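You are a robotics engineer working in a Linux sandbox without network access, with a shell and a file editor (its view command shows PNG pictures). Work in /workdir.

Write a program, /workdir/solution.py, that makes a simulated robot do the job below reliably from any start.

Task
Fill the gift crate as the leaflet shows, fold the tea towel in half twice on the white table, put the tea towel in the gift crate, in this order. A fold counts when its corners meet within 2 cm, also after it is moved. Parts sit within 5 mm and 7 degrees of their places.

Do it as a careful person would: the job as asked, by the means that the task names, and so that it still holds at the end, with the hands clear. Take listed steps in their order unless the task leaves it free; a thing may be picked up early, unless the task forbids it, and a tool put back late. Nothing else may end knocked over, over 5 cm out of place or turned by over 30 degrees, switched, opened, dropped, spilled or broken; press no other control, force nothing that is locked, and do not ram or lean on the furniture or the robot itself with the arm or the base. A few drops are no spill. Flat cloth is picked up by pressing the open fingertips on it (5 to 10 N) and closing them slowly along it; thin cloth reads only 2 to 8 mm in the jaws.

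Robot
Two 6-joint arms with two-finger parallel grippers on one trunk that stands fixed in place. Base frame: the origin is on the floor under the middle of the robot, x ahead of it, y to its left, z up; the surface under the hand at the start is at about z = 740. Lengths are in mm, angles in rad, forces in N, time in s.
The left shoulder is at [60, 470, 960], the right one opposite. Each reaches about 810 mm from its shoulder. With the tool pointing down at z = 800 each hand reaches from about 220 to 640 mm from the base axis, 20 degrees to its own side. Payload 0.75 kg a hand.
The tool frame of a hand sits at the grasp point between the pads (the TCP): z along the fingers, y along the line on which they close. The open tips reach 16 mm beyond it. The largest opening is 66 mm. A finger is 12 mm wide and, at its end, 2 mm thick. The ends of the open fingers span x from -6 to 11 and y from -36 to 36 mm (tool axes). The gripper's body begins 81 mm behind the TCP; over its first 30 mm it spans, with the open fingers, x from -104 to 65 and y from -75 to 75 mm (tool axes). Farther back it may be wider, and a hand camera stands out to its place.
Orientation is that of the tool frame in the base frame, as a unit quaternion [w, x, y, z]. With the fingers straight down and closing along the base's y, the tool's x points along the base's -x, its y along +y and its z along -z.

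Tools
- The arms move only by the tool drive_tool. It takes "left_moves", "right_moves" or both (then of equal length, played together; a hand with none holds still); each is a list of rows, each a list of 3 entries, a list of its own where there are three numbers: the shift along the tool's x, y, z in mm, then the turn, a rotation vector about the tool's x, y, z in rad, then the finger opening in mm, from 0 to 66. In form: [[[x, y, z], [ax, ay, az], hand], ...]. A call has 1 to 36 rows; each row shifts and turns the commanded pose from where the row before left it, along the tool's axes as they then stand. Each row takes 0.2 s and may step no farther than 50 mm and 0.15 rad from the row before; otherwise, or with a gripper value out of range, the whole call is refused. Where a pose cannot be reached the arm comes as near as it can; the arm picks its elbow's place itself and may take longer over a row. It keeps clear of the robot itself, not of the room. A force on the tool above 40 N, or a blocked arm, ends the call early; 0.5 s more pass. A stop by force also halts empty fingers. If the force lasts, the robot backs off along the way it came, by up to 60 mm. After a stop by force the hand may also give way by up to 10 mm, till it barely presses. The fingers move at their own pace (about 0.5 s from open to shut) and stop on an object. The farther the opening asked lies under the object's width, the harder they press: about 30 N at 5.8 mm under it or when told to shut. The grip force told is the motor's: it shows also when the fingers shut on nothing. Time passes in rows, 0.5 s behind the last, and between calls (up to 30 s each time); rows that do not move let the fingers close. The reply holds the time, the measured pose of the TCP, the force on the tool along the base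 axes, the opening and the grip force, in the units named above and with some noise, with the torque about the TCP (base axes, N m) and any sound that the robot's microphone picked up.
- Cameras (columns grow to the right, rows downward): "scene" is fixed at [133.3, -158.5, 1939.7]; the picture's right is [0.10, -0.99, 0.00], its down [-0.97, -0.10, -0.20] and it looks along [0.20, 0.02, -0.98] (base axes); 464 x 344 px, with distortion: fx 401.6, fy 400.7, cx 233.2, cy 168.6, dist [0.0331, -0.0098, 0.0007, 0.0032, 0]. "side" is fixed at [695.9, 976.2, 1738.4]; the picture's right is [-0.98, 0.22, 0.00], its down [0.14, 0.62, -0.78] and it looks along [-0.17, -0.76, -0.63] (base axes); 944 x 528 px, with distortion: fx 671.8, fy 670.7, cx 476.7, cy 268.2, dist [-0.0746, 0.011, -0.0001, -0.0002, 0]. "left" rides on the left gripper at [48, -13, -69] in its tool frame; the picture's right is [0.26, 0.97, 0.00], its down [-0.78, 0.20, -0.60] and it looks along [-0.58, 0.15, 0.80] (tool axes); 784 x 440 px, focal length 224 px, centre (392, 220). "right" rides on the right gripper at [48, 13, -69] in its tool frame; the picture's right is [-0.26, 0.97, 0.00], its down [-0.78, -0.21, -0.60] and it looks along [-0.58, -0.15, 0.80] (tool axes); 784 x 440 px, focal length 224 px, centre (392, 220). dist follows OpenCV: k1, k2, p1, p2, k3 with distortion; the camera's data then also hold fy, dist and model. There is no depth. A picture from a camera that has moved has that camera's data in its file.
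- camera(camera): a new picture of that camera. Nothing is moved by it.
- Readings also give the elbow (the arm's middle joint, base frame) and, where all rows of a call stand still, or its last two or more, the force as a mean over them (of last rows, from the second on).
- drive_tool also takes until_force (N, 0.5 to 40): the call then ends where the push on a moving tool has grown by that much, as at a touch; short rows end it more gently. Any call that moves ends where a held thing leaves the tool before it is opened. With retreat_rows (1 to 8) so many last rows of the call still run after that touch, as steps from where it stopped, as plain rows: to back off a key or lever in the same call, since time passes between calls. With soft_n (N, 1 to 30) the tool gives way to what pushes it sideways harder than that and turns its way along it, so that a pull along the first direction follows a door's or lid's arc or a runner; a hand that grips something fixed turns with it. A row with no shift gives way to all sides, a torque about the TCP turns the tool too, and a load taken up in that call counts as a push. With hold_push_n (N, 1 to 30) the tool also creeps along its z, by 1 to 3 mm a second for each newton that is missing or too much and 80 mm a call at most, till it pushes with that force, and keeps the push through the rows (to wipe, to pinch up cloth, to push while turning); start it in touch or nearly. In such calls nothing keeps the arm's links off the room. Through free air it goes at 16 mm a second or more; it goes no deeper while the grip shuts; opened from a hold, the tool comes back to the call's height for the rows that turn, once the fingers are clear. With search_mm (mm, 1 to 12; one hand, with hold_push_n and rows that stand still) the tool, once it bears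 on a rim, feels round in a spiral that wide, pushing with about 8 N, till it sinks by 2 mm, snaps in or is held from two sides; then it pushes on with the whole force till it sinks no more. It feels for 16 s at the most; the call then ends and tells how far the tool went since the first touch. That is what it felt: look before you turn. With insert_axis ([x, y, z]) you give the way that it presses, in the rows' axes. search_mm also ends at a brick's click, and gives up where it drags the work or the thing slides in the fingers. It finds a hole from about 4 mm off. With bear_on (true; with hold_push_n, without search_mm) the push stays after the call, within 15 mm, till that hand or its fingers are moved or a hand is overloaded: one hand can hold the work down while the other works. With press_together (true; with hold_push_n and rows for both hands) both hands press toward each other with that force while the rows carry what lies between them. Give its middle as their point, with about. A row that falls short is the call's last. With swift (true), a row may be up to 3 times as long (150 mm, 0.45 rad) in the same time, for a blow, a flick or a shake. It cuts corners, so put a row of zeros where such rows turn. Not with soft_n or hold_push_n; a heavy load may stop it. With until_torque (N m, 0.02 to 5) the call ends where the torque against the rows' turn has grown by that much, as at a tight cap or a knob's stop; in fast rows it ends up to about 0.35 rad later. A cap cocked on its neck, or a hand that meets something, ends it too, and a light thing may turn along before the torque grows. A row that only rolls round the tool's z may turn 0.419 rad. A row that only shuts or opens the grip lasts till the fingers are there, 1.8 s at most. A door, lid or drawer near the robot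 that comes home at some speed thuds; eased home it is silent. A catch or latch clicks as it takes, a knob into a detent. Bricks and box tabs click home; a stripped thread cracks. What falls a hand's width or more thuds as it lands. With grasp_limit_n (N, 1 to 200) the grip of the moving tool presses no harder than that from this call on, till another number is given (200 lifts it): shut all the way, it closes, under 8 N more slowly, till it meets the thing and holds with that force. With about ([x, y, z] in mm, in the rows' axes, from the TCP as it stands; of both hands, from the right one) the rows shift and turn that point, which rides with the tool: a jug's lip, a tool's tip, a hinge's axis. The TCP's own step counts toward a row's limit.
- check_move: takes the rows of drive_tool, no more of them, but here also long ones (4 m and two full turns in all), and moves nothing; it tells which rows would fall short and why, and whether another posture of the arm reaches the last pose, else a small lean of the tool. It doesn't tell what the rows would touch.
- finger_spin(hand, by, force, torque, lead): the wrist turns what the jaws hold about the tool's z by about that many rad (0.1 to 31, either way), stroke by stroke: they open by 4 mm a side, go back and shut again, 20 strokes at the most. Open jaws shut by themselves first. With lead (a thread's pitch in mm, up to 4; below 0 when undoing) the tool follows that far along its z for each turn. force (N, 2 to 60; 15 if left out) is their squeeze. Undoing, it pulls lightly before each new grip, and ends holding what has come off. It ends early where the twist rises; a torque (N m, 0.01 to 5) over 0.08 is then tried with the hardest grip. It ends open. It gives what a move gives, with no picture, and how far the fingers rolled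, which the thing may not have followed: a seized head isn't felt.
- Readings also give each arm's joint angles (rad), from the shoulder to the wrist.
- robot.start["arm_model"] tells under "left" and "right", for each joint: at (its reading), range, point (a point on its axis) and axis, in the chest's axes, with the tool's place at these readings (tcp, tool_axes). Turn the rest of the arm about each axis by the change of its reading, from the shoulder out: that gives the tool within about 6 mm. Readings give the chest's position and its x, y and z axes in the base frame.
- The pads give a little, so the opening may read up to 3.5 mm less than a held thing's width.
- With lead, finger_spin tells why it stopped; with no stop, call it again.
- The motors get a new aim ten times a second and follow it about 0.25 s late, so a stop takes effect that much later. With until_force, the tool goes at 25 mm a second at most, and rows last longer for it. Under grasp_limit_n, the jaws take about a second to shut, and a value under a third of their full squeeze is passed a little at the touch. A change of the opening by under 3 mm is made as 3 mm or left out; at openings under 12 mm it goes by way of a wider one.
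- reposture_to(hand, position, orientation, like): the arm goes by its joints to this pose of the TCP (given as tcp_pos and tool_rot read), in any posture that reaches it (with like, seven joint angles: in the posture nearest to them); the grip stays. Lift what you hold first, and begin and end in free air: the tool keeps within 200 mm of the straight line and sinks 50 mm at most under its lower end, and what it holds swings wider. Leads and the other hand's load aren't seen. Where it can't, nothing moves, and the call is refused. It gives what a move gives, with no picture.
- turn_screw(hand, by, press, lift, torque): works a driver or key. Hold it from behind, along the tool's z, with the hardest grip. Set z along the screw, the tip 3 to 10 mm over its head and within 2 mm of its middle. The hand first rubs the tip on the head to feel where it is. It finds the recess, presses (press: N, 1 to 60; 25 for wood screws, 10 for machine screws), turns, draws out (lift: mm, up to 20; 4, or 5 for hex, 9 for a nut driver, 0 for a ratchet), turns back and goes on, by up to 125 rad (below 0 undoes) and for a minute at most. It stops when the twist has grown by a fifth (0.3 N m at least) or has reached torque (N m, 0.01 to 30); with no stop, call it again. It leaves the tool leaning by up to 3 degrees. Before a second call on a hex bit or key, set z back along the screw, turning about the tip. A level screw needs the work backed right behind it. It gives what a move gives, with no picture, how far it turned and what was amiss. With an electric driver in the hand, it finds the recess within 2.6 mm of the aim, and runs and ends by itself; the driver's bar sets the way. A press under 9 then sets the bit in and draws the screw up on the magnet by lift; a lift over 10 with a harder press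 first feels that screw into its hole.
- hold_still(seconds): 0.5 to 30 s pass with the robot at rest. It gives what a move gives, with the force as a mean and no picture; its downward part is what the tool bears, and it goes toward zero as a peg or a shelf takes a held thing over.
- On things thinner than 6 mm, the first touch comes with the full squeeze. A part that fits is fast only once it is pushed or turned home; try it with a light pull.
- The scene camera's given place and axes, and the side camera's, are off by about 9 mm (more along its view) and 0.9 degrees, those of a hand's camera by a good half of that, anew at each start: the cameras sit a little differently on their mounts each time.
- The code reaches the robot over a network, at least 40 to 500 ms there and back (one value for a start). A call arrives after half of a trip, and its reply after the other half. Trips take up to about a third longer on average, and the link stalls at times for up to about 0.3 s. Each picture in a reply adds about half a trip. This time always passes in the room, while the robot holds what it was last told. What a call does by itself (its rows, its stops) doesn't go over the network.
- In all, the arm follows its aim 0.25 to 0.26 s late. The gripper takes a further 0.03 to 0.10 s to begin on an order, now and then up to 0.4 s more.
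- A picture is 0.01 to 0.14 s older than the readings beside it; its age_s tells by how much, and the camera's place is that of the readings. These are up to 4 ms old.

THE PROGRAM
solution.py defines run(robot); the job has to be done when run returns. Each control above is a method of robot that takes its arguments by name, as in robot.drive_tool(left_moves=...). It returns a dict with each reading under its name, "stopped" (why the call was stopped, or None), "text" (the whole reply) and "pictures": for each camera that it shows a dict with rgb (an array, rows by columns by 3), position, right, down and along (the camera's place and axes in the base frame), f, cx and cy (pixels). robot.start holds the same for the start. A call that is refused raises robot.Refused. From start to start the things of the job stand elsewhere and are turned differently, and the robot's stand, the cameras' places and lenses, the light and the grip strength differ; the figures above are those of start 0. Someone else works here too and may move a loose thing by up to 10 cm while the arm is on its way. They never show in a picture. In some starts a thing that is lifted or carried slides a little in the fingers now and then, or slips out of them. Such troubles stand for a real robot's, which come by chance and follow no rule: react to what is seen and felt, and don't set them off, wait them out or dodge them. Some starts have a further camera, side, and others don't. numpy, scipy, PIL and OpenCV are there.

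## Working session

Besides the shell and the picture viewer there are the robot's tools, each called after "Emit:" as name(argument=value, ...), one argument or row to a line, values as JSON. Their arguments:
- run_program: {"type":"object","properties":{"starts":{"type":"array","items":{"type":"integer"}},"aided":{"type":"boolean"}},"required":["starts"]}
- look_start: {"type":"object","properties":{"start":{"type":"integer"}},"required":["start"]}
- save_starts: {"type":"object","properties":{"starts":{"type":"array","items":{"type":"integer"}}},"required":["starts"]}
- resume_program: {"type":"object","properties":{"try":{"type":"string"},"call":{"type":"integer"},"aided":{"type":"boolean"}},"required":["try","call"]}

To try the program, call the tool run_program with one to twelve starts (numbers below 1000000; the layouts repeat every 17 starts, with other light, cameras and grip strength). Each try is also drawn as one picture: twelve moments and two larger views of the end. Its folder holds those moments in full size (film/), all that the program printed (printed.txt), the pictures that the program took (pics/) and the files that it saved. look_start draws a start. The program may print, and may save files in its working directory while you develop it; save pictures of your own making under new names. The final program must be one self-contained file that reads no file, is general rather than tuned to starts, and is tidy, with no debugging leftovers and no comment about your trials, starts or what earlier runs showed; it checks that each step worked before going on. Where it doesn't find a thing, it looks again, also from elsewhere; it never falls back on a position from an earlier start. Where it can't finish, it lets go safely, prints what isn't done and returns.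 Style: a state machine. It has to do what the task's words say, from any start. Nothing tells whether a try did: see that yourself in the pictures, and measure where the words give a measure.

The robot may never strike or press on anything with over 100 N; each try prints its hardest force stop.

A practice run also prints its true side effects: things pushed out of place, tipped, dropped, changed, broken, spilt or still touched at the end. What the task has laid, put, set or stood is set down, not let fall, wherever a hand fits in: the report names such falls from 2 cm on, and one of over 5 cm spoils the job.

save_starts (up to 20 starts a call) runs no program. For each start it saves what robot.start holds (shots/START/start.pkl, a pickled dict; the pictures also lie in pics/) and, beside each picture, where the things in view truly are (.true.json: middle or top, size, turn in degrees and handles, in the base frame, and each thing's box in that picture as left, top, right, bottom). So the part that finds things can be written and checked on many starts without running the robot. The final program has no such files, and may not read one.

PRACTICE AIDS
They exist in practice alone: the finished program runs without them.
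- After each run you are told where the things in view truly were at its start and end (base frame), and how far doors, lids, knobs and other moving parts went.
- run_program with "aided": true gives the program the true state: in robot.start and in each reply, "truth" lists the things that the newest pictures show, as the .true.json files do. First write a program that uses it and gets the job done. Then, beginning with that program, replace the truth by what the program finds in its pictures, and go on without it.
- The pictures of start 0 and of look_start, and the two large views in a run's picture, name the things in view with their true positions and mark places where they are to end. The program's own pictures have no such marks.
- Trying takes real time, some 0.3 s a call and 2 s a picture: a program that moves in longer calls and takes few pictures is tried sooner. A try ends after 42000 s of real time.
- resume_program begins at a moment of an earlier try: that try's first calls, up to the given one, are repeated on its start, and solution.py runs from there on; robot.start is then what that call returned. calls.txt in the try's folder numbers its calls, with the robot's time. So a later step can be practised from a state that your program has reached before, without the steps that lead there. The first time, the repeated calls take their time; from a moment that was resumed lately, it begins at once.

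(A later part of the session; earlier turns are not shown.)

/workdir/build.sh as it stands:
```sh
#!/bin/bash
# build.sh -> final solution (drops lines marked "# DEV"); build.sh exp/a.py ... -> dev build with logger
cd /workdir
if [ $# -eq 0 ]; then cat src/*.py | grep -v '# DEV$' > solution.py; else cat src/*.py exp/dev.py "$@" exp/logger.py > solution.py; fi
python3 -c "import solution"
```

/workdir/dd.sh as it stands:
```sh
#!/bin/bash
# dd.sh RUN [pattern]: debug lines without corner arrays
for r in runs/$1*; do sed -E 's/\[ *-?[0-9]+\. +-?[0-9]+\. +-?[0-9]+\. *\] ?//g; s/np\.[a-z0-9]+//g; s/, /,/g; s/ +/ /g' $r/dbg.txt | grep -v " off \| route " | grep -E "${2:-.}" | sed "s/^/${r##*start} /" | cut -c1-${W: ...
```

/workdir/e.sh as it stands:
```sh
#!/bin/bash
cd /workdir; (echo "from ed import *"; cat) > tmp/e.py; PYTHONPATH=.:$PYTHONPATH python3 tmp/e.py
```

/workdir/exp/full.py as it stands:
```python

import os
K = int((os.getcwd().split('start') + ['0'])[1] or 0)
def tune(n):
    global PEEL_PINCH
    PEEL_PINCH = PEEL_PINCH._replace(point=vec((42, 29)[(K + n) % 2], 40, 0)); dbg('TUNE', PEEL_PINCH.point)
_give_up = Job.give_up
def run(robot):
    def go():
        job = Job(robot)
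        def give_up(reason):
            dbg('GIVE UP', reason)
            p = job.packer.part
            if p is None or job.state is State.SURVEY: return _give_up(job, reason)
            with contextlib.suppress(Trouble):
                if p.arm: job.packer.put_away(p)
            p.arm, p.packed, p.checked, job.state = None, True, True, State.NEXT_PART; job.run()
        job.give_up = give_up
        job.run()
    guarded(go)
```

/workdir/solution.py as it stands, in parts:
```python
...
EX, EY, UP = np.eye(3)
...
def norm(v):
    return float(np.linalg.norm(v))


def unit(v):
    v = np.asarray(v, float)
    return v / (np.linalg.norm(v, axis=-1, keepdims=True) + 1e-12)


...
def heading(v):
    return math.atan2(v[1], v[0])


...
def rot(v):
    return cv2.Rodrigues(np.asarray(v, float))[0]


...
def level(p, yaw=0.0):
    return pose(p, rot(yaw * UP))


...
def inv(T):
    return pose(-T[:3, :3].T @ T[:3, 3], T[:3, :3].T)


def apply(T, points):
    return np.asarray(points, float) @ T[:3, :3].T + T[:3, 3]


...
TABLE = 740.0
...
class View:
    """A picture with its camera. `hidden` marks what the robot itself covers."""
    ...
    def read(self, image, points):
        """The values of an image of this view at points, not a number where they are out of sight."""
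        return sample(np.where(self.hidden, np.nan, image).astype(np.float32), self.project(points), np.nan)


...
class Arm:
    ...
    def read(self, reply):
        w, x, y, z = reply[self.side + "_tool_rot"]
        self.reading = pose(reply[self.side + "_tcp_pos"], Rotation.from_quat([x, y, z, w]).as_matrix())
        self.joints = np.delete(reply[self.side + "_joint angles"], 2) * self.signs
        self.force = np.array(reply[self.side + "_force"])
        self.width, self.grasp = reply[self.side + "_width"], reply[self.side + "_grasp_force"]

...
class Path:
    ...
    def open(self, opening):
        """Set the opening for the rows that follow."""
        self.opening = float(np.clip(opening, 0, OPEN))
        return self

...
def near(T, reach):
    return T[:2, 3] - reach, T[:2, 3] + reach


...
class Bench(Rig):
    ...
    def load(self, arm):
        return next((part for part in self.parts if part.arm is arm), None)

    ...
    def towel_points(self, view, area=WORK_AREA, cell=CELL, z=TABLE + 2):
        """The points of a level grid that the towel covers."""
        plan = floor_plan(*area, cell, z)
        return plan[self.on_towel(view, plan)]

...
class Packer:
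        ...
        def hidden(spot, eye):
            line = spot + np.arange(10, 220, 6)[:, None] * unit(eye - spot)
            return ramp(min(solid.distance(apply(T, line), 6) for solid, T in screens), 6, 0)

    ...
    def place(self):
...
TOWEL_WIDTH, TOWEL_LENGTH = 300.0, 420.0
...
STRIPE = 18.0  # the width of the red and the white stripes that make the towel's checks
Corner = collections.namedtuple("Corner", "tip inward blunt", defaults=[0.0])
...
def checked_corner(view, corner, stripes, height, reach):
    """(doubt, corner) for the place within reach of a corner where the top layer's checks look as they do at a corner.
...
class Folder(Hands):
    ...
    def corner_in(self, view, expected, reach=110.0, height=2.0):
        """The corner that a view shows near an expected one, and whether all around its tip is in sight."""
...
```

```bash
cd /workdir; cp -r src tmp/src_063b; ./e.sh <<'E'
# checked_corner also tells how the top layer is turned
sub('i_towel','''corner._replace(tip=apply(frame, (x - reach, y - reach, 0)))))''','''Corner(apply(frame, (x - reach, y - reach, 0)), rot(turn * UP) @ corner.inward)))''')
E
./build.sh exp/full.py; cat exp/v2.py | head -40
cat > tmp/so.py <<'E'
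exec(open('exp/v2.py').read())
P=pickle.load(open('tmp/c2.pkl','rb'))
def mkview(p):
    v=View(p['pic'],p['T']);v.hidden=np.unpackbits(p['hidden'])[:v.hidden.size].reshape(v.hidden.shape)*255;return v
class B(Bench):
    def __init__(s): pass
    def things(s): return []
b=B(); F=Folder.__new__(Folder); F.bench=b
import solution
solution.dbg=lambda *a:0; solution.own=lambda:np.zeros((4,3))
rows=[]
for p in P:
    v=mkview(p); v.arm=None; place=p['place']; height=18 if p['crate'] else 12
    corner = Corner(apply(place, (-TOWEL_WIDTH / 4, -TOWEL_LENGTH / 4, 0)), place[:3, :3] @ unit((1, 1, 0)))
    outline = F.corner_in(v, corner, 45, height - 4)[0]._replace(inward=corner.inward)
    doubt, top = checked_corner(v, outline._replace(tip=outline.tip + 10 * corner.inward), p['stripes'] + STRIPE, height, 18)
    fr=level(top.tip,heading(top.inward)-math.pi/4)
    pts=apply(inv(fr),b.towel_points(v,near(fr,90),1.0,TABLE+height-4))
    so=[-np.percentile(pts[abs(pts[:,i]-38)<22][:,1-i],0.5) if (abs(pts[:,i]-38)<22).sum()>10 else 99 for i in (0,1)]
    so2=[-np.percentile(pts[abs(pts[:,i]-15)<20][:,1-i],0.5) if (abs(pts[:,i]-15)<20).sum()>10 else 99 for i in (0,1)]
    C=p['C']+(3,-2,0); m=np.linalg.norm(C[:,None]-C[None],axis=-1).max()
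    L=apply(inv(fr),C).round().astype(int)
    rows.append((m,p['run'],p['n'],p['crate'],doubt,norm(top.tip-outline.tip),so,so2,L,outline.blunt))
for m,run,n,cr,d,o,so,so2,L,bl in sorted(rows,key=lambda r:r[0]):
    print('%3d %s %4d %s d%.2f o%3d so %3d %3d so2 %3d %3d bl%2d'%(m,run,n,'C' if cr else 't',d,o,*so,*so2,bl),*['(%d,%d,%d)'%tuple(l) for l in L])
E
python tmp/so.py
```

```text
import sys, os; sys.path.insert(0,"/workdir")
from lib0 import *
for _f in sorted(glob.glob('src/*.py')): exec(compile(open(_f).read(),_f,'exec'))
exec('def tool'+open('exp/v1.py').read().split('def tool')[1])
def g6(g): return np.r_[g[:3], g[3:] / DEG].round(1)
def calviews(d,final=True,only=None):
    "dict n -> calibrated View (with .cam .tool .truth .read)"
    C=pickle.load(open(f'runs/{d}/views.pkl','rb'));out={};th={}
    for n,name,kw,r,t in runlog(d):
        if 'left_tcp_pos' in r:last=r
        for t in r.get('truth') or []: th[t['name']+('_top' if 'top' in t else '')]=t
        if n in C and (only is None or n in only):
            (c,p),=r['pictures'].items();p=dict(p,rgb=rd(f'runs/{d}/'+p['rgb']));v=View(p,C[n][0 if final else 1]);v.picture=p
            v.hidden=np.unpackbits(C[n][2])[:v.hidden.size].reshape(v.hidden.shape)*255;v.cam=c;v.arm=None if c=='scene' else c;v.tool=C[n][3];v.truth=dict(th);v.rd=last;v.n=n;out[n]=v
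    return out
def tpose(t,z=740): return pose(at_height(t['centre'],z),rot(t['yaw']*DEG*UP))
def bright(im): return np.clip(im*min(2.5,200/np.percentile(im,90)),0,255).astype(np.uint8)
def rect(v,o,u,w,ur,wr,k,g=10,gamma=1):
    a,b=np.meshgrid(np.arange(ur[0],ur[1],1/k),np.arange(wr[1],wr[0],-1/k))
    px=v.project(o+a[...,None]*u+b[...,None]*w).astype(np.float32)
    im=bright(255*(np.maximum(cv2.remap(v.rgb,px,None,cv2.INTER_CUBIC),0)/255)**gamma)
    for x in range(int(np.ceil(ur[0]/g))*g,ur[1],g): im[::6,int((x-ur[0])*k)]=(0,255,0) if x else (0,0,255); cv2.putText(im,str(x),(int((x-ur[0])*k),10),0,.33,(255,0,255))
    for y in range(int(np.ceil(wr[0]/g+.01))*g,wr[1],g): im[int((wr[1]-y)*k),::6]=(0,255,0); cv2.putText(im,str(y),(0,int((wr[1]-y)*k)),0,.33,(255,0,255))
    return imTraceback (most recent call last):
  File "/workdir/tmp/so.py", line 15, in <module>
    outline = F.corner_in(v, corner, 45, height - 4)[0]._replace(inward=corner.inward)
              ~~~~~~~~~~~^^^^^^^^^^^^^^^^^^^^^^^^^^^
  File "src/i_towel.py", line 440, in corner_in
    dbg('  corner', view.arm and view.arm.side, clear, found.tip[:2].round(), round(heading(found.inward) / DEG), round(found.blunt), 'true', (min(own(), key=lambda c: norm(c - found.tip)) - found.tip).round())  # DEV
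    ^^^
NameError: name 'dbg' is not defined
```

```bash
cd /workdir; sed -i 's/^import solution$//; s/^solution.dbg=.*$/dbg=lambda *a:0; own=lambda:np.zeros((4,3))/' tmp/so.py; python tmp/so.py
```

```text
  9 063_403  512 t d0.09 o  2 so   1   0 so2   1  -1 bl 4 (-3,3,1) (-4,4,2) (2,-3,5) (-5,2,10)
 10 063_401  550 C d0.10 o  6 so   1   8 so2   1   8 bl 7 (-8,5,7) (-11,6,8) (-14,4,15) (-6,1,16)
 11 063_401  519 t d0.09 o  5 so   0   7 so2   0   7 bl 8 (-5,2,1) (-7,3,3) (-13,0,8) (-5,-2,8)
 11 063_404  557 C d0.09 o  3 so   0   3 so2   0   3 bl 5 (-5,2,7) (-8,4,8) (-6,3,18) (-3,0,17)
 11 063_405  678 C d0.08 o  1 so   1   0 so2   1   0 bl 3 (5,-2,7) (2,1,8) (-6,3,9) (-4,2,13)
 11 063_411  562 t d0.08 o 13 so   6   4 so2   7   0 bl 8 (0,3,2) (1,1,2) (4,-7,4) (1,3,10)
 12 063_403  543 C d0.08 o  1 so   0  -2 so2   0  -2 bl 3 (-9,6,7) (-12,8,8) (-7,2,14) (-4,3,15)
 12 063_402  576 C d0.08 o  0 so   0   0 so2   0   0 bl 2 (3,2,8) (-1,3,10) (-3,6,17) (-2,4,19)
 12 063_411  551 t d0.09 o 14 so   5   6 so2   7   0 bl10 (-4,0,1) (-3,-1,2) (2,-9,4) (-2,1,10)
 12 063_402  960 C d0.11 o  1 so   0   1 so2   0   1 bl 4 (0,7,8) (-4,8,8) (-3,6,19) (1,5,19)
 12 061_383 1250 C d0.32 o  3 so   1   3 so2   0   4 bl 6 (-5,6,7) (-8,7,8) (-5,5,9) (-1,2,18)
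 13 063_404  526 t d0.08 o  2 so   1   0 so2   1  -1 bl 3 (4,-7,1) (0,-6,2) (2,-4,9) (0,-3,13)
 13 063_405  647 t d0.08 o  2 so   0   0 so2   0   0 bl 4 (4,0,1) (4,-2,3) (-4,3,3) (-7,4,6)
 13 061_382 1046 C d0.76 o 34 so  18  78 so2  14  75 bl 1 (51,-28,7) (48,-20,9) (59,-23,12) (59,-23,17)
 14 063_414  619 C d0.51 o 23 so  52  65 so2  14  67 bl 0 (55,-42,7) (55,-43,8) (44,-45,15) (46,-47,15)
 15 063_402  544 t d0.07 o  2 so   0  -1 so2   1  -1 bl 4 (5,-4,1) (3,-4,3) (1,-1,7) (-4,0,13)
 16 061_382 1016 t d0.09 o  2 so   0   1 so2   0   1 bl 5 (-5,2,1) (-4,4,3) (9,-4,4) (-2,0,7)
 16 061_378  612 t d0.09 o  2 so   1  -1 so2   2  -1 bl 4 (1,13,2) (-3,11,4) (3,-4,2) (-1,2,7)
 16 061_378  642 C d0.08 o  0 so   1   0 so2   0  -1 bl 3 (-1,14,8) (-7,21,9) (-4,5,8) (-2,6,12)
 16 061_377  590 t d0.17 o 26 so   0  34 so2   3  32 bl 8 (-25,0,1) (-29,3,3) (-18,-8,9) (-25,-6,15)
 17 063_402  929 t d0.12 o  3 so   0  -3 so2   0  -3 bl 2 (3,-2,1) (0,0,2) (0,-1,10) (-2,1,17)
 17 061_383 1219 t d0.31 o  4 so   2  -2 so2   3  -2 bl 4 (3,-2,1) (3,-2,3) (10,-4,3) (2,3,17)
 17 061_386  917 t d0.13 o  6 so   5  -2 so2   5  -1 bl 6 (8,-4,1) (4,-9,3) (9,-8,7) (-1,1,16)
 17 063_415  621 C d0.59 o 28 so  13  78 so2  99  81 bl 0 (52,2,7) (54,-1,8) (53,2,12) (59,-14,10)
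 18 061_377  579 t d0.12 o  5 so   2  -1 so2   2  -1 bl 7 (3,9,1) (-1,14,5) (8,1,11) (2,5,19)
 18 061_377  621 C d0.15 o 13 so   4  12 so2   6  12 bl 9 (-11,2,8) (3,5,9) (6,-7,10) (2,2,18)
 20 061_378  945 C d0.11 o 12 so   3  10 so2   6  10 bl 5 (-9,4,7) (-11,11,8) (-1,-5,14) (0,8,22)
 20 061_385 1381 C d0.08 o  4 so   5  -1 so2   6   0 bl 7 (17,-5,9) (6,1,8) (9,-1,9) (-2,3,11)
 20 061_389 1491 t d0.16 o 14 so   7   2 so2   8   0 bl 6 (3,-12,1) (-2,-8,3) (10,-13,7) (-3,2,11)
 20 063_401  844 C d0.14 o 15 so  12   2 so2  11   2 bl 6 (-5,-9,7) (-10,-4,7) (-2,-14,12) (-1,1,25)
 21 061_385 1350 t d0.19 o 31 so   2  36 so2  12  30 bl 7 (-26,-14,1) (-26,-18,3) (-17,-19,4) (-33,-6,11)
 21 061_389 1502 t d0.16 o 29 so   0  35 so2   9  32 bl 6 (-22,-10,1) (-28,-6,2) (-15,-10,5) (-30,3,12)
 22 061_379  910 t d0.15 o  1 so   2   3 so2   3   3 bl11 (-5,18,2) (-5,18,7) (4,-2,2) (2,3,11)
 22 063_406  681 C d0.61 o 35 so  11  71 so2  99  81 bl 0 (49,-10,7) (50,-12,8) (59,4,16) (70,-16,13)
 22 061_380  616 C d0.47 o 35 so  46  64 so2  24  66 bl 0 (50,-34,8) (43,-33,10) (47,-38,16) (52,-21,27)
 22 061_389 1533 C d0.53 o 27 so  99  65 so2  29  69 bl 7 (62,4,7) (62,6,11) (66,-2,14) (80,-5,17)
 23 061_379  899 t d0.12 o  4 so   3   2 so2   4   2 bl 7 (-8,14,2) (-8,14,6) (2,-6,1) (-3,0,10)
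 23 061_380  583 t d0.12 o 15 so  15   1 so2  15   0 bl 8 (0,-1,1) (-2,-7,3) (6,-15,7) (2,4,20)
 23 063_406  650 t d0.08 o  9 so  -1   9 so2  -1   7 bl 4 (-10,3,1) (-7,4,3) (8,16,6) (2,2,10)
 23 063_401  813 t d0.08 o 30 so   9  34 so2  12  34 bl 9 (-42,0,1) (-45,-1,2) (-31,-17,1) (-35,-1,18)
 23 061_386  948 C d0.09 o  4 so   9   0 so2   9   0 bl10 (17,-8,7) (10,-10,8) (9,-10,11) (-3,1,17)
 23 063_406  639 t d0.09 o  6 so  -1   8 so2   0   7 bl 3 (-11,-1,1) (-8,-1,3) (7,13,8) (-2,1,11)
 25 063_411  593 C d0.10 o  4 so   0   9 so2   0   9 bl10 (-14,21,7) (-12,18,8) (-10,4,9) (-1,1,16)
 25 061_390 1130 t d0.25 o  4 so   0   9 so2   0   8 bl10 (-3,0,3) (-7,2,6) (2,8,20) (3,4,27)
 25 063_407  848 C d0.09 o  3 so   0   4 so2   0   4 bl 5 (2,3,16) (-5,21,9) (7,0,13) (2,-1,18)
 25 063_415  579 t d0.10 o  3 so   3   1 so2   0   0 bl 5 (-11,24,1) (-6,3,1) (0,2,6) (-4,3,10)
 25 061_385 1615 t d0.38 o 26 so   0  36 so2   6  31 bl 7 (-24,-11,3) (-26,-10,3) (-1,-11,5) (-15,-9,24)
 26 061_385 1646 C d0.12 o 16 so   0  10 so2   0  10 bl11 (-9,13,10) (-14,16,10) (9,4,17) (-1,6,21)
 26 061_390  704 t d0.10 o 30 so  10  27 so2  12  27 bl 7 (-22,-17,2) (-25,3,4) (-20,-16,9) (-30,-1,22)
 26 063_414  588 t d0.10 o  3 so   5  -1 so2   6  -2 bl 8 (7,-1,2) (15,-8,3) (2,-5,10) (-6,4,14)
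 27 063_407  817 t d0.09 o  1 so   0   1 so2   0   0 bl 4 (-1,7,9) (-2,21,3) (11,-3,1) (1,0,11)
 27 061_390 1161 C d0.24 o 13 so   1  12 so2   5  11 bl 8 (-4,0,9) (-11,13,9) (3,-10,15) (5,2,25)
 28 061_379  941 C d0.13 o  5 so  -1  13 so2   0  12 bl 9 (-12,26,8) (-15,26,12) (-6,4,10) (0,3,11)
 28 061_389 1230 t d0.08 o 25 so  13  30 so2  14  26 bl11 (-11,-7,1) (-14,-15,2) (-27,-6,7) (-13,6,21)
 28 063_415  590 t d0.09 o  6 so  -1   5 so2  -1   3 bl 6 (-10,29,1) (-4,8,1) (1,6,6) (2,4,8)
 28 061_389 1261 C d0.56 o 31 so  16  67 so2  34  69 bl 9 (69,-17,7) (62,-23,8) (43,-6,14) (59,-10,25)
 29 061_387  628 C d0.09 o 12 so   9   0 so2   9   0 bl 8 (21,8,7) (13,7,8) (-2,-10,7) (-2,3,15)
 29 061_387  597 t d0.09 o 27 so   4  33 so2   6  32 bl10 (-25,17,1) (-23,5,1) (-32,-12,2) (-34,0,9)
 31 061_389 1219 t d0.12 o 27 so  15  28 so2  16  25 bl10 (-15,-15,1) (-18,-22,2) (-29,-15,7) (-19,1,23)
 32 063_405 1080 C d0.09 o  0 so   0   0 so2   0   0 bl 3 (-1,4,7) (1,4,10) (-5,35,15) (-3,3,16)
 34 061_382  620 C d0.19 o  4 so   0  -1 so2  -2  -1 bl 9 (2,5,8) (0,13,9) (21,-1,8) (-4,6,30)
 34 061_378  912 t d0.09 o 31 so   8  35 so2  13  34 bl 8 (-29,-13,1) (-33,-13,2) (-21,-21,5) (-35,9,17)
 35 061_390  735 C d0.12 o 32 so  18  30 so2  19  30 bl 9 (-17,-23,7) (-26,12,7) (-24,-10,11) (-31,4,24)
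 37 063_405 1049 t d0.11 o  3 so   0  -1 so2   0  -2 bl 2 (-4,1,1) (-1,3,4) (-7,37,11) (-5,5,12)
 44 061_379  615 t d0.17 o  5 so   2   7 so2   0   5 bl 6 (-8,46,1) (-10,37,3) (-7,2,1) (3,5,17)
 46 061_379  604 t d0.18 o  5 so   2   8 so2   0   7 bl 9 (-14,43,1) (-15,35,3) (-12,0,1) (-1,3,21)
 54 061_379  646 C d0.33 o  4 so  -1  15 so2   1   4 bl 8 (-18,56,9) (-8,35,7) (-4,7,7) (0,7,25)
 55 061_382  588 t d0.13 o  3 so   0  -1 so2  -1   0 bl 8 (5,-3,2) (3,1,3) (51,-2,4) (-2,2,21)
 87 063_414  898 C d0.55 o 21 so   9  18 so2  25  56 bl 0 (52,-7,12) (45,-3,13) (97,59,20) (33,0,12)
 91 063_414  856 t d0.09 o 27 so   8  30 so2   9  31 bl11 (-25,-11,6) (-27,-9,9) (31,60,15) (-42,5,1)
 92 063_414  867 t d0.11 o 18 so   9  -2 so2  10  -2 bl 9 (11,-10,6) (9,-9,10) (64,63,15) (-5,4,1)
 93 063_403  785 t d0.09 o  7 so   3   0 so2   4   0 bl 4 (-8,-5,1) (2,-7,6) (78,32,8) (-6,2,11)
 97 063_403  816 C d0.08 o 13 so   0  11 so2   0  11 bl 7 (-18,8,7) (-10,5,11) (75,37,14) (-4,3,14)
160 063_410  512 t d0.13 o  2 so   0   5 so2   0   6 bl 9 (-12,22,1) (-14,22,3) (106,117,3) (-5,1,2)
161 063_410  543 C d0.12 o  5 so   0  11 so2   0  11 bl 8 (-18,30,7) (-19,30,9) (104,121,10) (-4,0,7)
184 063_411  842 t d0.09 o  3 so   0   3 so2   0   3 bl 1 (-3,3,6) (5,4,6) (102,155,10) (2,5,10)
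185 063_411  831 t d0.07 o  3 so   1   2 so2   1   2 bl 2 (-7,1,6) (1,2,6) (103,151,6) (-3,3,10)
186 063_411  873 C d0.12 o  7 so   0   8 so2   2   7 bl 2 (-8,-1,12) (0,-2,12) (93,154,20) (-1,2,15)
```

```bash
cd /workdir; for r in 061_ 063_; do W=170 ./dd.sh $r 'CLAMPED|SPINE' ; done | cut -c1-150 | awk '{printf "%s\n",$0}' | grep -v '^$' | sed -e 's/ L2.*max/ max/' | head -90
```

```text
377 [541 936s] CLAMPED [2.0,17.7] (287,0,1) (291,-5,7) (4,2,30) (-1,4,22) left (4,-5,6) right (5,-2,8)
377 [553 954s] SPINE 138.3 [2.0,4.1] (285,-8,1) (289,-13,7) (5,0,34) (-2,0,28) left (4,-5,6) right (7,0,6)
378 [569 844s] CLAMPED [2.1,18.3] (295,-6,2) (298,-4,5) (10,7,31) (6,4,27) left (3,2,3) right (4,3,4)
378 [581 861s] SPINE 132.07 [2.1,5.1] (295,-11,2) (297,-10,5) (9,2,35) (6,1,29) left (2,1,3) right (3,1,6)
378 [840 1331s] CLAMPED [2.7,17.4] (295,-7,1) (298,-8,2) (16,-9,28) (11,-36,5) left (3,-1,1) right (4,27,23)
378 [870 1379s] CLAMPED [2.7,17.7] (287,-1,1) (289,-1,2) (0,-12,23) (0,-32,1) left (2,0,1) right (0,20,22)
378 [882 1395s] SPINE 135.82 [2.7,2.7] (287,-3,1) (290,-4,1) (2,-15,27) (4,-31,1) left (3,-1,0) right (-2,16,26)
379 [530 832s] CLAMPED [3.1,18.2] (291,-13,1) (288,-5,1) (11,-15,15) (22,-47,3) left (-4,8,0) right (-13,32,12)
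379 [561 884s] CLAMPED [9.7,18.5] (280,20,1) (275,27,1) (0,5,21) (27,-50,1) left (-4,8,0) right (-23,56,20)
379 [573 901s] SPINE 128.67 [8.1,4.7] (280,14,1) (277,21,1) (3,2,27) (37,-53,3) left (-3,8,0) right (-29,57,24)
379 [856 1415s] CLAMPED [2.3,18.2] (294,0,4) (293,-1,9) (8,8,33) (5,7,26) left (-1,-1,5) right (3,1,7)
379 [868 1431s] SPINE 132.09 [2.3,4.9] (291,-10,4) (291,-11,9) (7,4,36) (5,3,30) left (0,-1,5) right (2,1,6)
380 [539 769s] CLAMPED [2.2,18.1] (291,-1,1) (292,6,3) (6,0,25) (5,-10,7) left (1,7,2) right (1,10,18)
380 [552 784s] SPINE 135.92 [2.4,2.5] (291,-7,1) (292,0,3) (6,-5,29) (2,-15,12) left (1,7,2) right (4,10,17)
382 [545 804s] CLAMPED [2.1,18.2] (293,3,2) (295,-1,3) (64,-6,30) (2,-2,19) left (2,-4,1) right (62,-5,11)
382 [557 820s] SPINE 134.02 [2.1,4.2] (293,2,2) (295,-2,3) (65,-9,34) (3,-4,22) left (2,-4,1) right (62,-6,12)
382 [971 1552s] CLAMPED [2.2,18.6] (294,8,1) (292,6,4) (11,-4,29) (7,2,21) left (-2,-2,3) right (3,-6,8)
382 [985 1571s] SPINE 143.29 [2.2,6.1] (294,4,1) (293,2,5) (13,-6,33) (8,-1,25) left (-2,-2,4) right (5,-5,8)
383 [1121 1671s] CLAMPED [1.7,17.9] (288,3,3) (285,2,4) (75,-21,7) (11,5,30) left (-3,-1,1) right (64,-26,-23)
383 [1150 1718s] CLAMPED [1.7,18.4] (290,15,3) (287,14,4) (77,-24,10) (12,5,30) left (-3,0,1) right (63,-34,-20)
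383 [1180 1762s] CLAMPED [2.3,18.1] (281,12,3) (277,12,4) (6,-14,35) (10,2,9) left (-4,0,1) right (-6,-15,26)
383 [1193 1782s] SPINE 137.91 [2.3,3.6] (281,12,3) (278,12,4) (6,-15,36) (17,0,12) left (-3,0,1) right (-13,-13,24)
385 [1312 1534s] CLAMPED [3.1,17.6] (290,-4,1) (290,1,3) (4,-8,26) (-3,-14,11) left (0,5,2) right (7,6,15)
385 [1324 1550s] SPINE 136.11 [3.1,5.0] (288,-13,1) (288,-8,3) (5,-10,30) (-1,-17,15) left (0,5,2) right (6,7,15)
385 [1547 1905s] CLAMPED [2.2,18.2] (290,5,1) (292,3,2) (14,6,33) (10,5,26) left (2,-2,1) right (4,1,7)
385 [1577 1951s] CLAMPED [2.5,18.2] (288,4,1) (290,3,2) (26,-2,31) (13,5,13) left (2,-1,1) right (12,-8,18)
385 [1589 1964s] SPINE 135.73 [2.8,5.0] (289,-3,1) (290,-5,2) (26,-5,34) (15,3,15) left (1,-2,1) right (10,-9,19)
386 [874 1271s] CLAMPED [2.3,17.9] (287,1,1) (291,6,3) (6,2,32) (1,-3,23) left (4,5,2) right (5,5,9)
386 [886 1287s] SPINE 138.17 [2.3,4.8] (287,-5,1) (290,-1,2) (5,-1,36) (0,-8,31) left (4,4,1) right (5,7,5)
387 [559 736s] CLAMPED [2.1,17.9] (285,-4,1) (283,7,1) (-4,11,28) (-6,1,22) left (-1,11,0) right (2,9,6)
387 [571 750s] SPINE 104.82 [2.2,5.8] (282,-14,1) (280,-3,1) (-6,-3,33) (-6,-13,27) left (-1,11,0) right (0,10,6)
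389 [1152 1662s] CLAMPED [2.5,18.1] (297,-7,1) (301,-1,1) (36,11,44) (27,5,35) left (4,6,0) right (9,6,9)
389 [1181 1714s] CLAMPED [2.3,18.4] (276,8,1) (279,14,1) (-3,-6,10) (13,-13,1) left (4,6,0) right (-15,9,9)
389 [1193 1730s] SPINE 148.96 [2.3,5.0] (278,2,1) (281,8,1) (-1,-8,12) (11,-13,1) left (4,6,0) right (-12,7,11)
389 [1453 2205s] CLAMPED [2.4,17.8] (290,6,1) (295,1,2) (10,-8,28) (16,-14,6) left (4,-6,1) right (-6,6,22)
389 [1465 2220s] SPINE 141.54 [2.4,4.2] (292,2,1) (296,-4,2) (10,-9,29) (7,-20,17) left (4,-6,1) right (3,11,12)
390 [607 831s] CLAMPED [2.3,17.5] (294,-4,4) (295,-22,8) (26,18,36) (7,4,27) left (1,-18,4) right (19,15,9)
390 [636 879s] CLAMPED [2.2,18.5] (281,-4,4) (283,-21,8) (8,-4,21) (-2,-23,12) left (1,-17,4) right (11,18,9)
390 [666 922s] CLAMPED [2.3,18.4] (284,0,4) (284,-16,8) (5,-9,30) (-2,-12,12) left (-2,-16,4) right (7,3,18)
390 [678 936s] SPINE 131.11 [2.2,3.6] (285,-2,4) (283,-19,9) (6,-10,33) (0,-13,15) left (-3,-17,5) right (6,3,18)
390 [1058 1568s] CLAMPED [3.3,17.8] (295,-8,4) (298,-10,6) (9,-11,16) (10,-31,3) left (3,-2,2) right (-1,20,13)
390 [1088 1611s] CLAMPED [3.9,17.8] (283,16,4) (287,15,6) (9,-29,7) (6,-24,2) left (4,-2,2) right (3,-5,5)
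390 [1104 1636s] SPINE 123.31 [3.9,3.1] (284,15,4) (287,14,6) (11,-30,11) (8,-26,7) left (3,-2,2) right (3,-5,4)
401 [423 626s] CLAMPED [2.5,17.5] (285,7,1) (288,7,2) (15,-1,28) (17,2,27) left (3,0,1) right (-2,-3,1)
401 [454 676s] CLAMPED [2.2,18.1] (277,24,1) (280,24,2) (5,-3,14) (15,6,27) left (3,0,1) right (-11,-7,-13)
401 [468 694s] SPINE 136.32 [2.2,4.3] (278,23,1) (280,23,2) (6,-6,17) (16,4,30) left (2,0,1) right (-11,-8,-13)
401 [748 1190s] CLAMPED [2.3,17.7] (295,-6,1) (296,-3,3) (13,7,32) (10,2,11) left (1,3,2) right (3,5,21)
401 [762 1208s] SPINE 129.44 [2.3,3.4] (293,-16,1) (295,-13,3) (15,4,36) (8,-4,18) left (2,3,2) right (7,8,18)
402 [479 651s] CLAMPED [2.4,17.6] (289,3,1) (291,3,3) (4,0,22) (7,5,18) left (2,0,2) right (-3,-5,4)
402 [493 667s] SPINE 138.39 [2.4,5.1] (288,-3,1) (290,-4,3) (2,-4,29) (2,-2,28) left (2,-1,2) right (0,-2,1)
402 [868 1281s] CLAMPED [2.2,17.8] (287,5,2) (290,4,3) (0,-1,14) (16,3,7) left (3,-1,1) right (-16,-4,7)
402 [882 1296s] SPINE 139.15 [2.2,3.5] (285,0,3) (287,-2,4) (-1,-4,20) (-3,-1,17) left (2,-2,1) right (2,-3,3)
403 [447 635s] CLAMPED [2.3,18.2] (288,4,1) (290,3,2) (12,2,32) (6,2,22) left (2,-1,1) right (6,0,10)
403 [461 652s] SPINE 138.79 [2.3,4.6] (289,2,1) (291,1,2) (11,-1,35) (5,-2,27) left (2,-1,1) right (6,1,8)
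403 [724 1094s] CLAMPED [1.7,18.1] (294,0,1) (283,4,7) (42,-67,136) (7,8,23) left (-11,4,6) right (34,-75,113)
403 [738 1112s] SPINE 139.44 [1.7,2.9] (293,-7,1) (283,-2,5) (23,-15,47) (7,4,28) left (-10,5,4) right (16,-19,19)
404 [461 631s] CLAMPED [2.4,17.7] (292,3,1) (295,2,2) (5,1,25) (7,5,21) left (3,-1,1) right (-2,-4,4)
404 [475 649s] SPINE 138.91 [2.4,4.2] (291,-4,2) (294,-6,2) (4,-4,31) (4,-2,30) left (3,-2,0) right (0,-2,1)
405 [579 854s] CLAMPED [2.1,17.7] (294,-4,1) (293,-4,3) (3,2,27) (4,5,22) left (-1,0,2) right (-1,-3,5)
405 [593 871s] SPINE 132.72 [2.1,3.4] (291,-10,1) (291,-10,3) (2,-3,33) (3,-2,30) left (0,0,2) right (-1,-1,3)
405 [982 1536s] CLAMPED [2.3,17.7] (296,6,1) (289,6,4) (4,-25,5) (8,4,24) left (-7,0,3) right (-4,-29,-19)
405 [1002 1568s] SPINE 132.95 [2.3,2.9] (294,-2,1) (287,-2,5) (5,-33,16) (8,-1,31) left (-7,0,4) right (-3,-32,-15)
406 [574 863s] CLAMPED [2.2,17.8] (291,2,1) (285,2,3) (11,-10,20) (2,5,24) left (-6,0,2) right (9,-15,-4)
406 [588 880s] SPINE 135.85 [2.2,3.1] (292,0,1) (286,0,3) (14,-13,25) (4,2,28) left (-6,0,2) right (9,-15,-3)
407 [751 1053s] CLAMPED [2.2,18.5] (282,7,9) (285,-5,3) (2,5,35) (0,11,20) left (2,-12,-6) right (2,-7,15)
407 [765 1068s] SPINE 137.17 [2.2,4.8] (283,5,9) (285,-8,3) (2,2,38) (-4,4,28) left (1,-13,-6) right (6,-3,10)
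410 [447 586s] CLAMPED [1.6,18.4] (299,2,1) (301,2,3) (119,-52,20) (21,13,37) left (2,0,2) right (97,-67,-17)
410 [461 602s] SPINE 127.18 [1.6,4.0] (300,1,1) (302,1,2) (119,-48,14) (21,9,42) left (2,-1,1) right (97,-59,-28)
411 [481 668s] CLAMPED [2.1,18.5] (285,7,2) (282,9,3) (7,-10,40) (-7,-15,13) left (-2,2,1) right (14,5,27)
411 [495 685s] SPINE 137.61 [2.1,4.4] (284,0,2) (282,2,4) (9,-12,43) (-5,-18,16) left (-2,2,2) right (14,5,27)
411 [765 1162s] CLAMPED [1.7,18.1] (295,2,5) (288,1,5) (40,-66,135) (3,8,23) left (-7,0,0) right (34,-75,112)
411 [779 1179s] SPINE 136.39 [1.7,2.9] (294,-5,6) (288,-4,6) (103,-69,14) (5,3,31) left (-6,1,0) right (96,-75,-17)
414 [522 762s] CLAMPED [2.3,18.4] (293,2,3) (282,10,2) (2,1,17) (1,-2,15) left (-11,8,-1) right (1,3,2)
414 [537 780s] SPINE 137.65 [2.3,2.9] (291,-4,3) (280,4,3) (2,-2,23) (0,-6,21) left (-11,7,0) right (1,4,2)
414 [795 1247s] CLAMPED [1.7,17.9] (283,12,6) (281,11,9) (47,-78,144) (-3,1,10) left (-2,-1,3) right (52,-77,134)
414 [809 1265s] SPINE 140.46 [1.7,4.2] (284,11,5) (284,10,8) (9,-26,20) (-8,-8,26) left (0,-1,3) right (17,-17,-6)
415 [513 870s] CLAMPED [3.4,17.8] (295,-12,1) (283,4,1) (12,9,34) (12,9,31) left (-12,16,0) right (0,0,3)
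415 [527 893s] SPINE 109.7 [3.8,2.9] (291,-21,1) (281,-3,1) (8,5,35) (6,1,32) left (-11,18,0) right (2,4,3)
```

```bash
cd /workdir; cat src/c_arm.py | sed -n 95,217p
```

```text
        """The joint readings with which the tool is truly at T."""
        return self.solve(inv(self.foot(self.error)) @ T) - self.error[:6]

    def pose_at(self, q):
        return self.foot(self.error) @ self.links(q + self.error[:6])[2]

    def strain(self, T):
        """How awkward it is to hold the tool at T; infinite where it is out of easy reach."""
        spare = self.upper + self.fore - norm(T[:3, 3] - T[:3, 2] * self.length - self.shoulder - self.error[6:9])
        if not 8 < spare < 470:
            return math.inf
        q = self.joints_for(T)
        if q[4] < 0.22 or (q < self.limits[:, 0] + 0.04).any() or (q > self.limits[:, 1] - 0.04).any():
            return math.inf
        return 3 * ramp(spare, 90, 8) ** 2 + 2 * ramp(q[4], 0.7, 0.22) ** 2 + (q[3] / 2) ** 2 + (q[5] / 3) ** 4

    def between(self, A, B, step, eased=False):
        """Poses after A up to B, about `step` mm apart, with the joints turning evenly and no hump on the way."""
        q0, q1 = self.joints_for(A), self.joints_for(B)

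        def at(s):
            T = self.pose_at(q0 + (q1 - q0) * s)
            return shifted(T, (A[2, 3] + (B[2, 3] - A[2, 3]) * s - T[2, 3]) * UP)
        track = [at(s) for s in np.linspace(0, 1, 7)]
        effort = 6 * max(max(norm(g[:3]), 300 * norm(g[3:])) for g in map(gap, track, track[1:]))
        pace = np.ones(math.ceil(effort / step + 0.01))
        pace = np.r_[0.4, pace, 0.4] if eased else pace
        return [at(s) for s in pace.cumsum() / pace.sum()]

    @property
    def pose(self):
        return self.deviation(self.joints, self.error) @ self.reading

    @property
    def goal(self):
        """The true pose that the arm was last sent to."""
        return self.pose_at(self.aim)

    @property
    def camera(self):
        return nudged(self.seat, self.error[11:])

    def parts(self):
        """Convex parts of the whole arm as it stands."""
        elbow, wrist, _ = self.links(self.joints)
        cube, T = box((-36,) * 3, (36,) * 3), self.pose
        return ([apply(T, part) for part in fingers(FINGER_PARTS, self.width) + PALM_PARTS]
                + [np.vstack([elbow + cube, end + cube]) for end in (wrist, self.shoulder)])


def fingers(shapes, width):
    """Shapes of one finger, placed for both fingers at an opening."""
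    return [(np.array(shape) + EY * width / 2) * (1, side, 1) for side in (-1, 1) for shape in shapes]


@functools.lru_cache(None)
def hand(opening):
    return Solid(*fingers(FINGER_PARTS, opening), *PALM_PARTS)


class Path:
    """Rows for one arm, given as true poses. Each joint is led by as much as its friction holds it back."""

    def __init__(self, arm):
        self.arm, self.rows = arm, []
        self.end, self.opening = arm.goal, arm.opening
        self.trim, self.play, self.wanted = arm.trim, arm.play, arm.aim + arm.trim

    def add(self, T):
        arm = self.arm
        aim = arm.joints_for(T)
        self.play = np.clip(self.play + (aim + self.trim - self.wanted) / 0.0008, -1, 1)
        self.end, self.wanted = T, aim + self.trim
        stretch = norm((T[:3, 3] - 100 * T[:3, 2] - arm.shoulder)[:2]) / 500
        lead = self.play * (FRICTION + stretch * STRETCH_FRICTION) - stretch * STRETCH_SAG
        self.rows.append((arm.links(self.wanted + lead)[2], self.opening, aim, self.trim, self.play))
        return self

    def correct(self, gain=1.0, height=True):
        """Make up for what the arm stands off its goal; with height false, only sideways."""
        arm = self.arm
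        goal = arm.goal if height else pose(at_height(arm.goal[:3, 3], arm.pose[2, 3]), arm.goal[:3, :3])
        self.trim = np.clip(self.trim + gain * (arm.joints_for(goal) - arm.joints_for(arm.pose)), -0.05, 0.05)
        return self

    def open(self, opening):
        """Set the opening for the rows that follow."""
        self.opening = float(np.clip(opening, 0, OPEN))
        return self

    def wait(self, rows):
        for _ in range(rows):
            self.add(self.end)
        return self

    def line(self, T, step=40.0, rows=None):
        """Straight to T, at most `step` mm a row. A correction fades on the way."""
        first, way = self.end, gap(self.end, T)
        rows = rows or math.ceil(max(norm(way[:3]) / step, norm(way[3:]) / min(0.13, step / 150), 1))
        for i in range(rows):
            self.trim = self.trim * (1 - 0.8 * ramp(norm(way[:3]), 70, 130)) ** (1 / rows)
            self.add(nudged(first, way * (i + 1) / rows))
        return self

    def glide(self, T, point, rows):
        """To T with a point of the tool going straight, and the joints turning about evenly."""
        q0, q1, begin, end = *map(self.arm.joints_for, (self.end, T)), apply(self.end, point), apply(T, point)
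        for s in np.arange(1, rows + 1) / rows:
            turned = self.arm.pose_at(q0 + (q1 - q0) * s)
            self.trim = self.trim * (1 - 0.8 * ramp(norm(end - begin), 70, 130)) ** (1 / rows)
            self.add(shifted(turned, begin + (end - begin) * s - apply(turned, point)))
        return self

    def by(self, d, step=40.0):
        return self.line(shifted(self.end, d), step)

    def swing(self, T, step=100.0):
        """To T with all joints turning evenly."""
        track, trim = self.arm.between(self.end, T, step, eased=True), self.trim
        for i, place in enumerate(track, 1):
            self.trim = trim * (1 - i / len(track))
            self.add(place)
        return self
```

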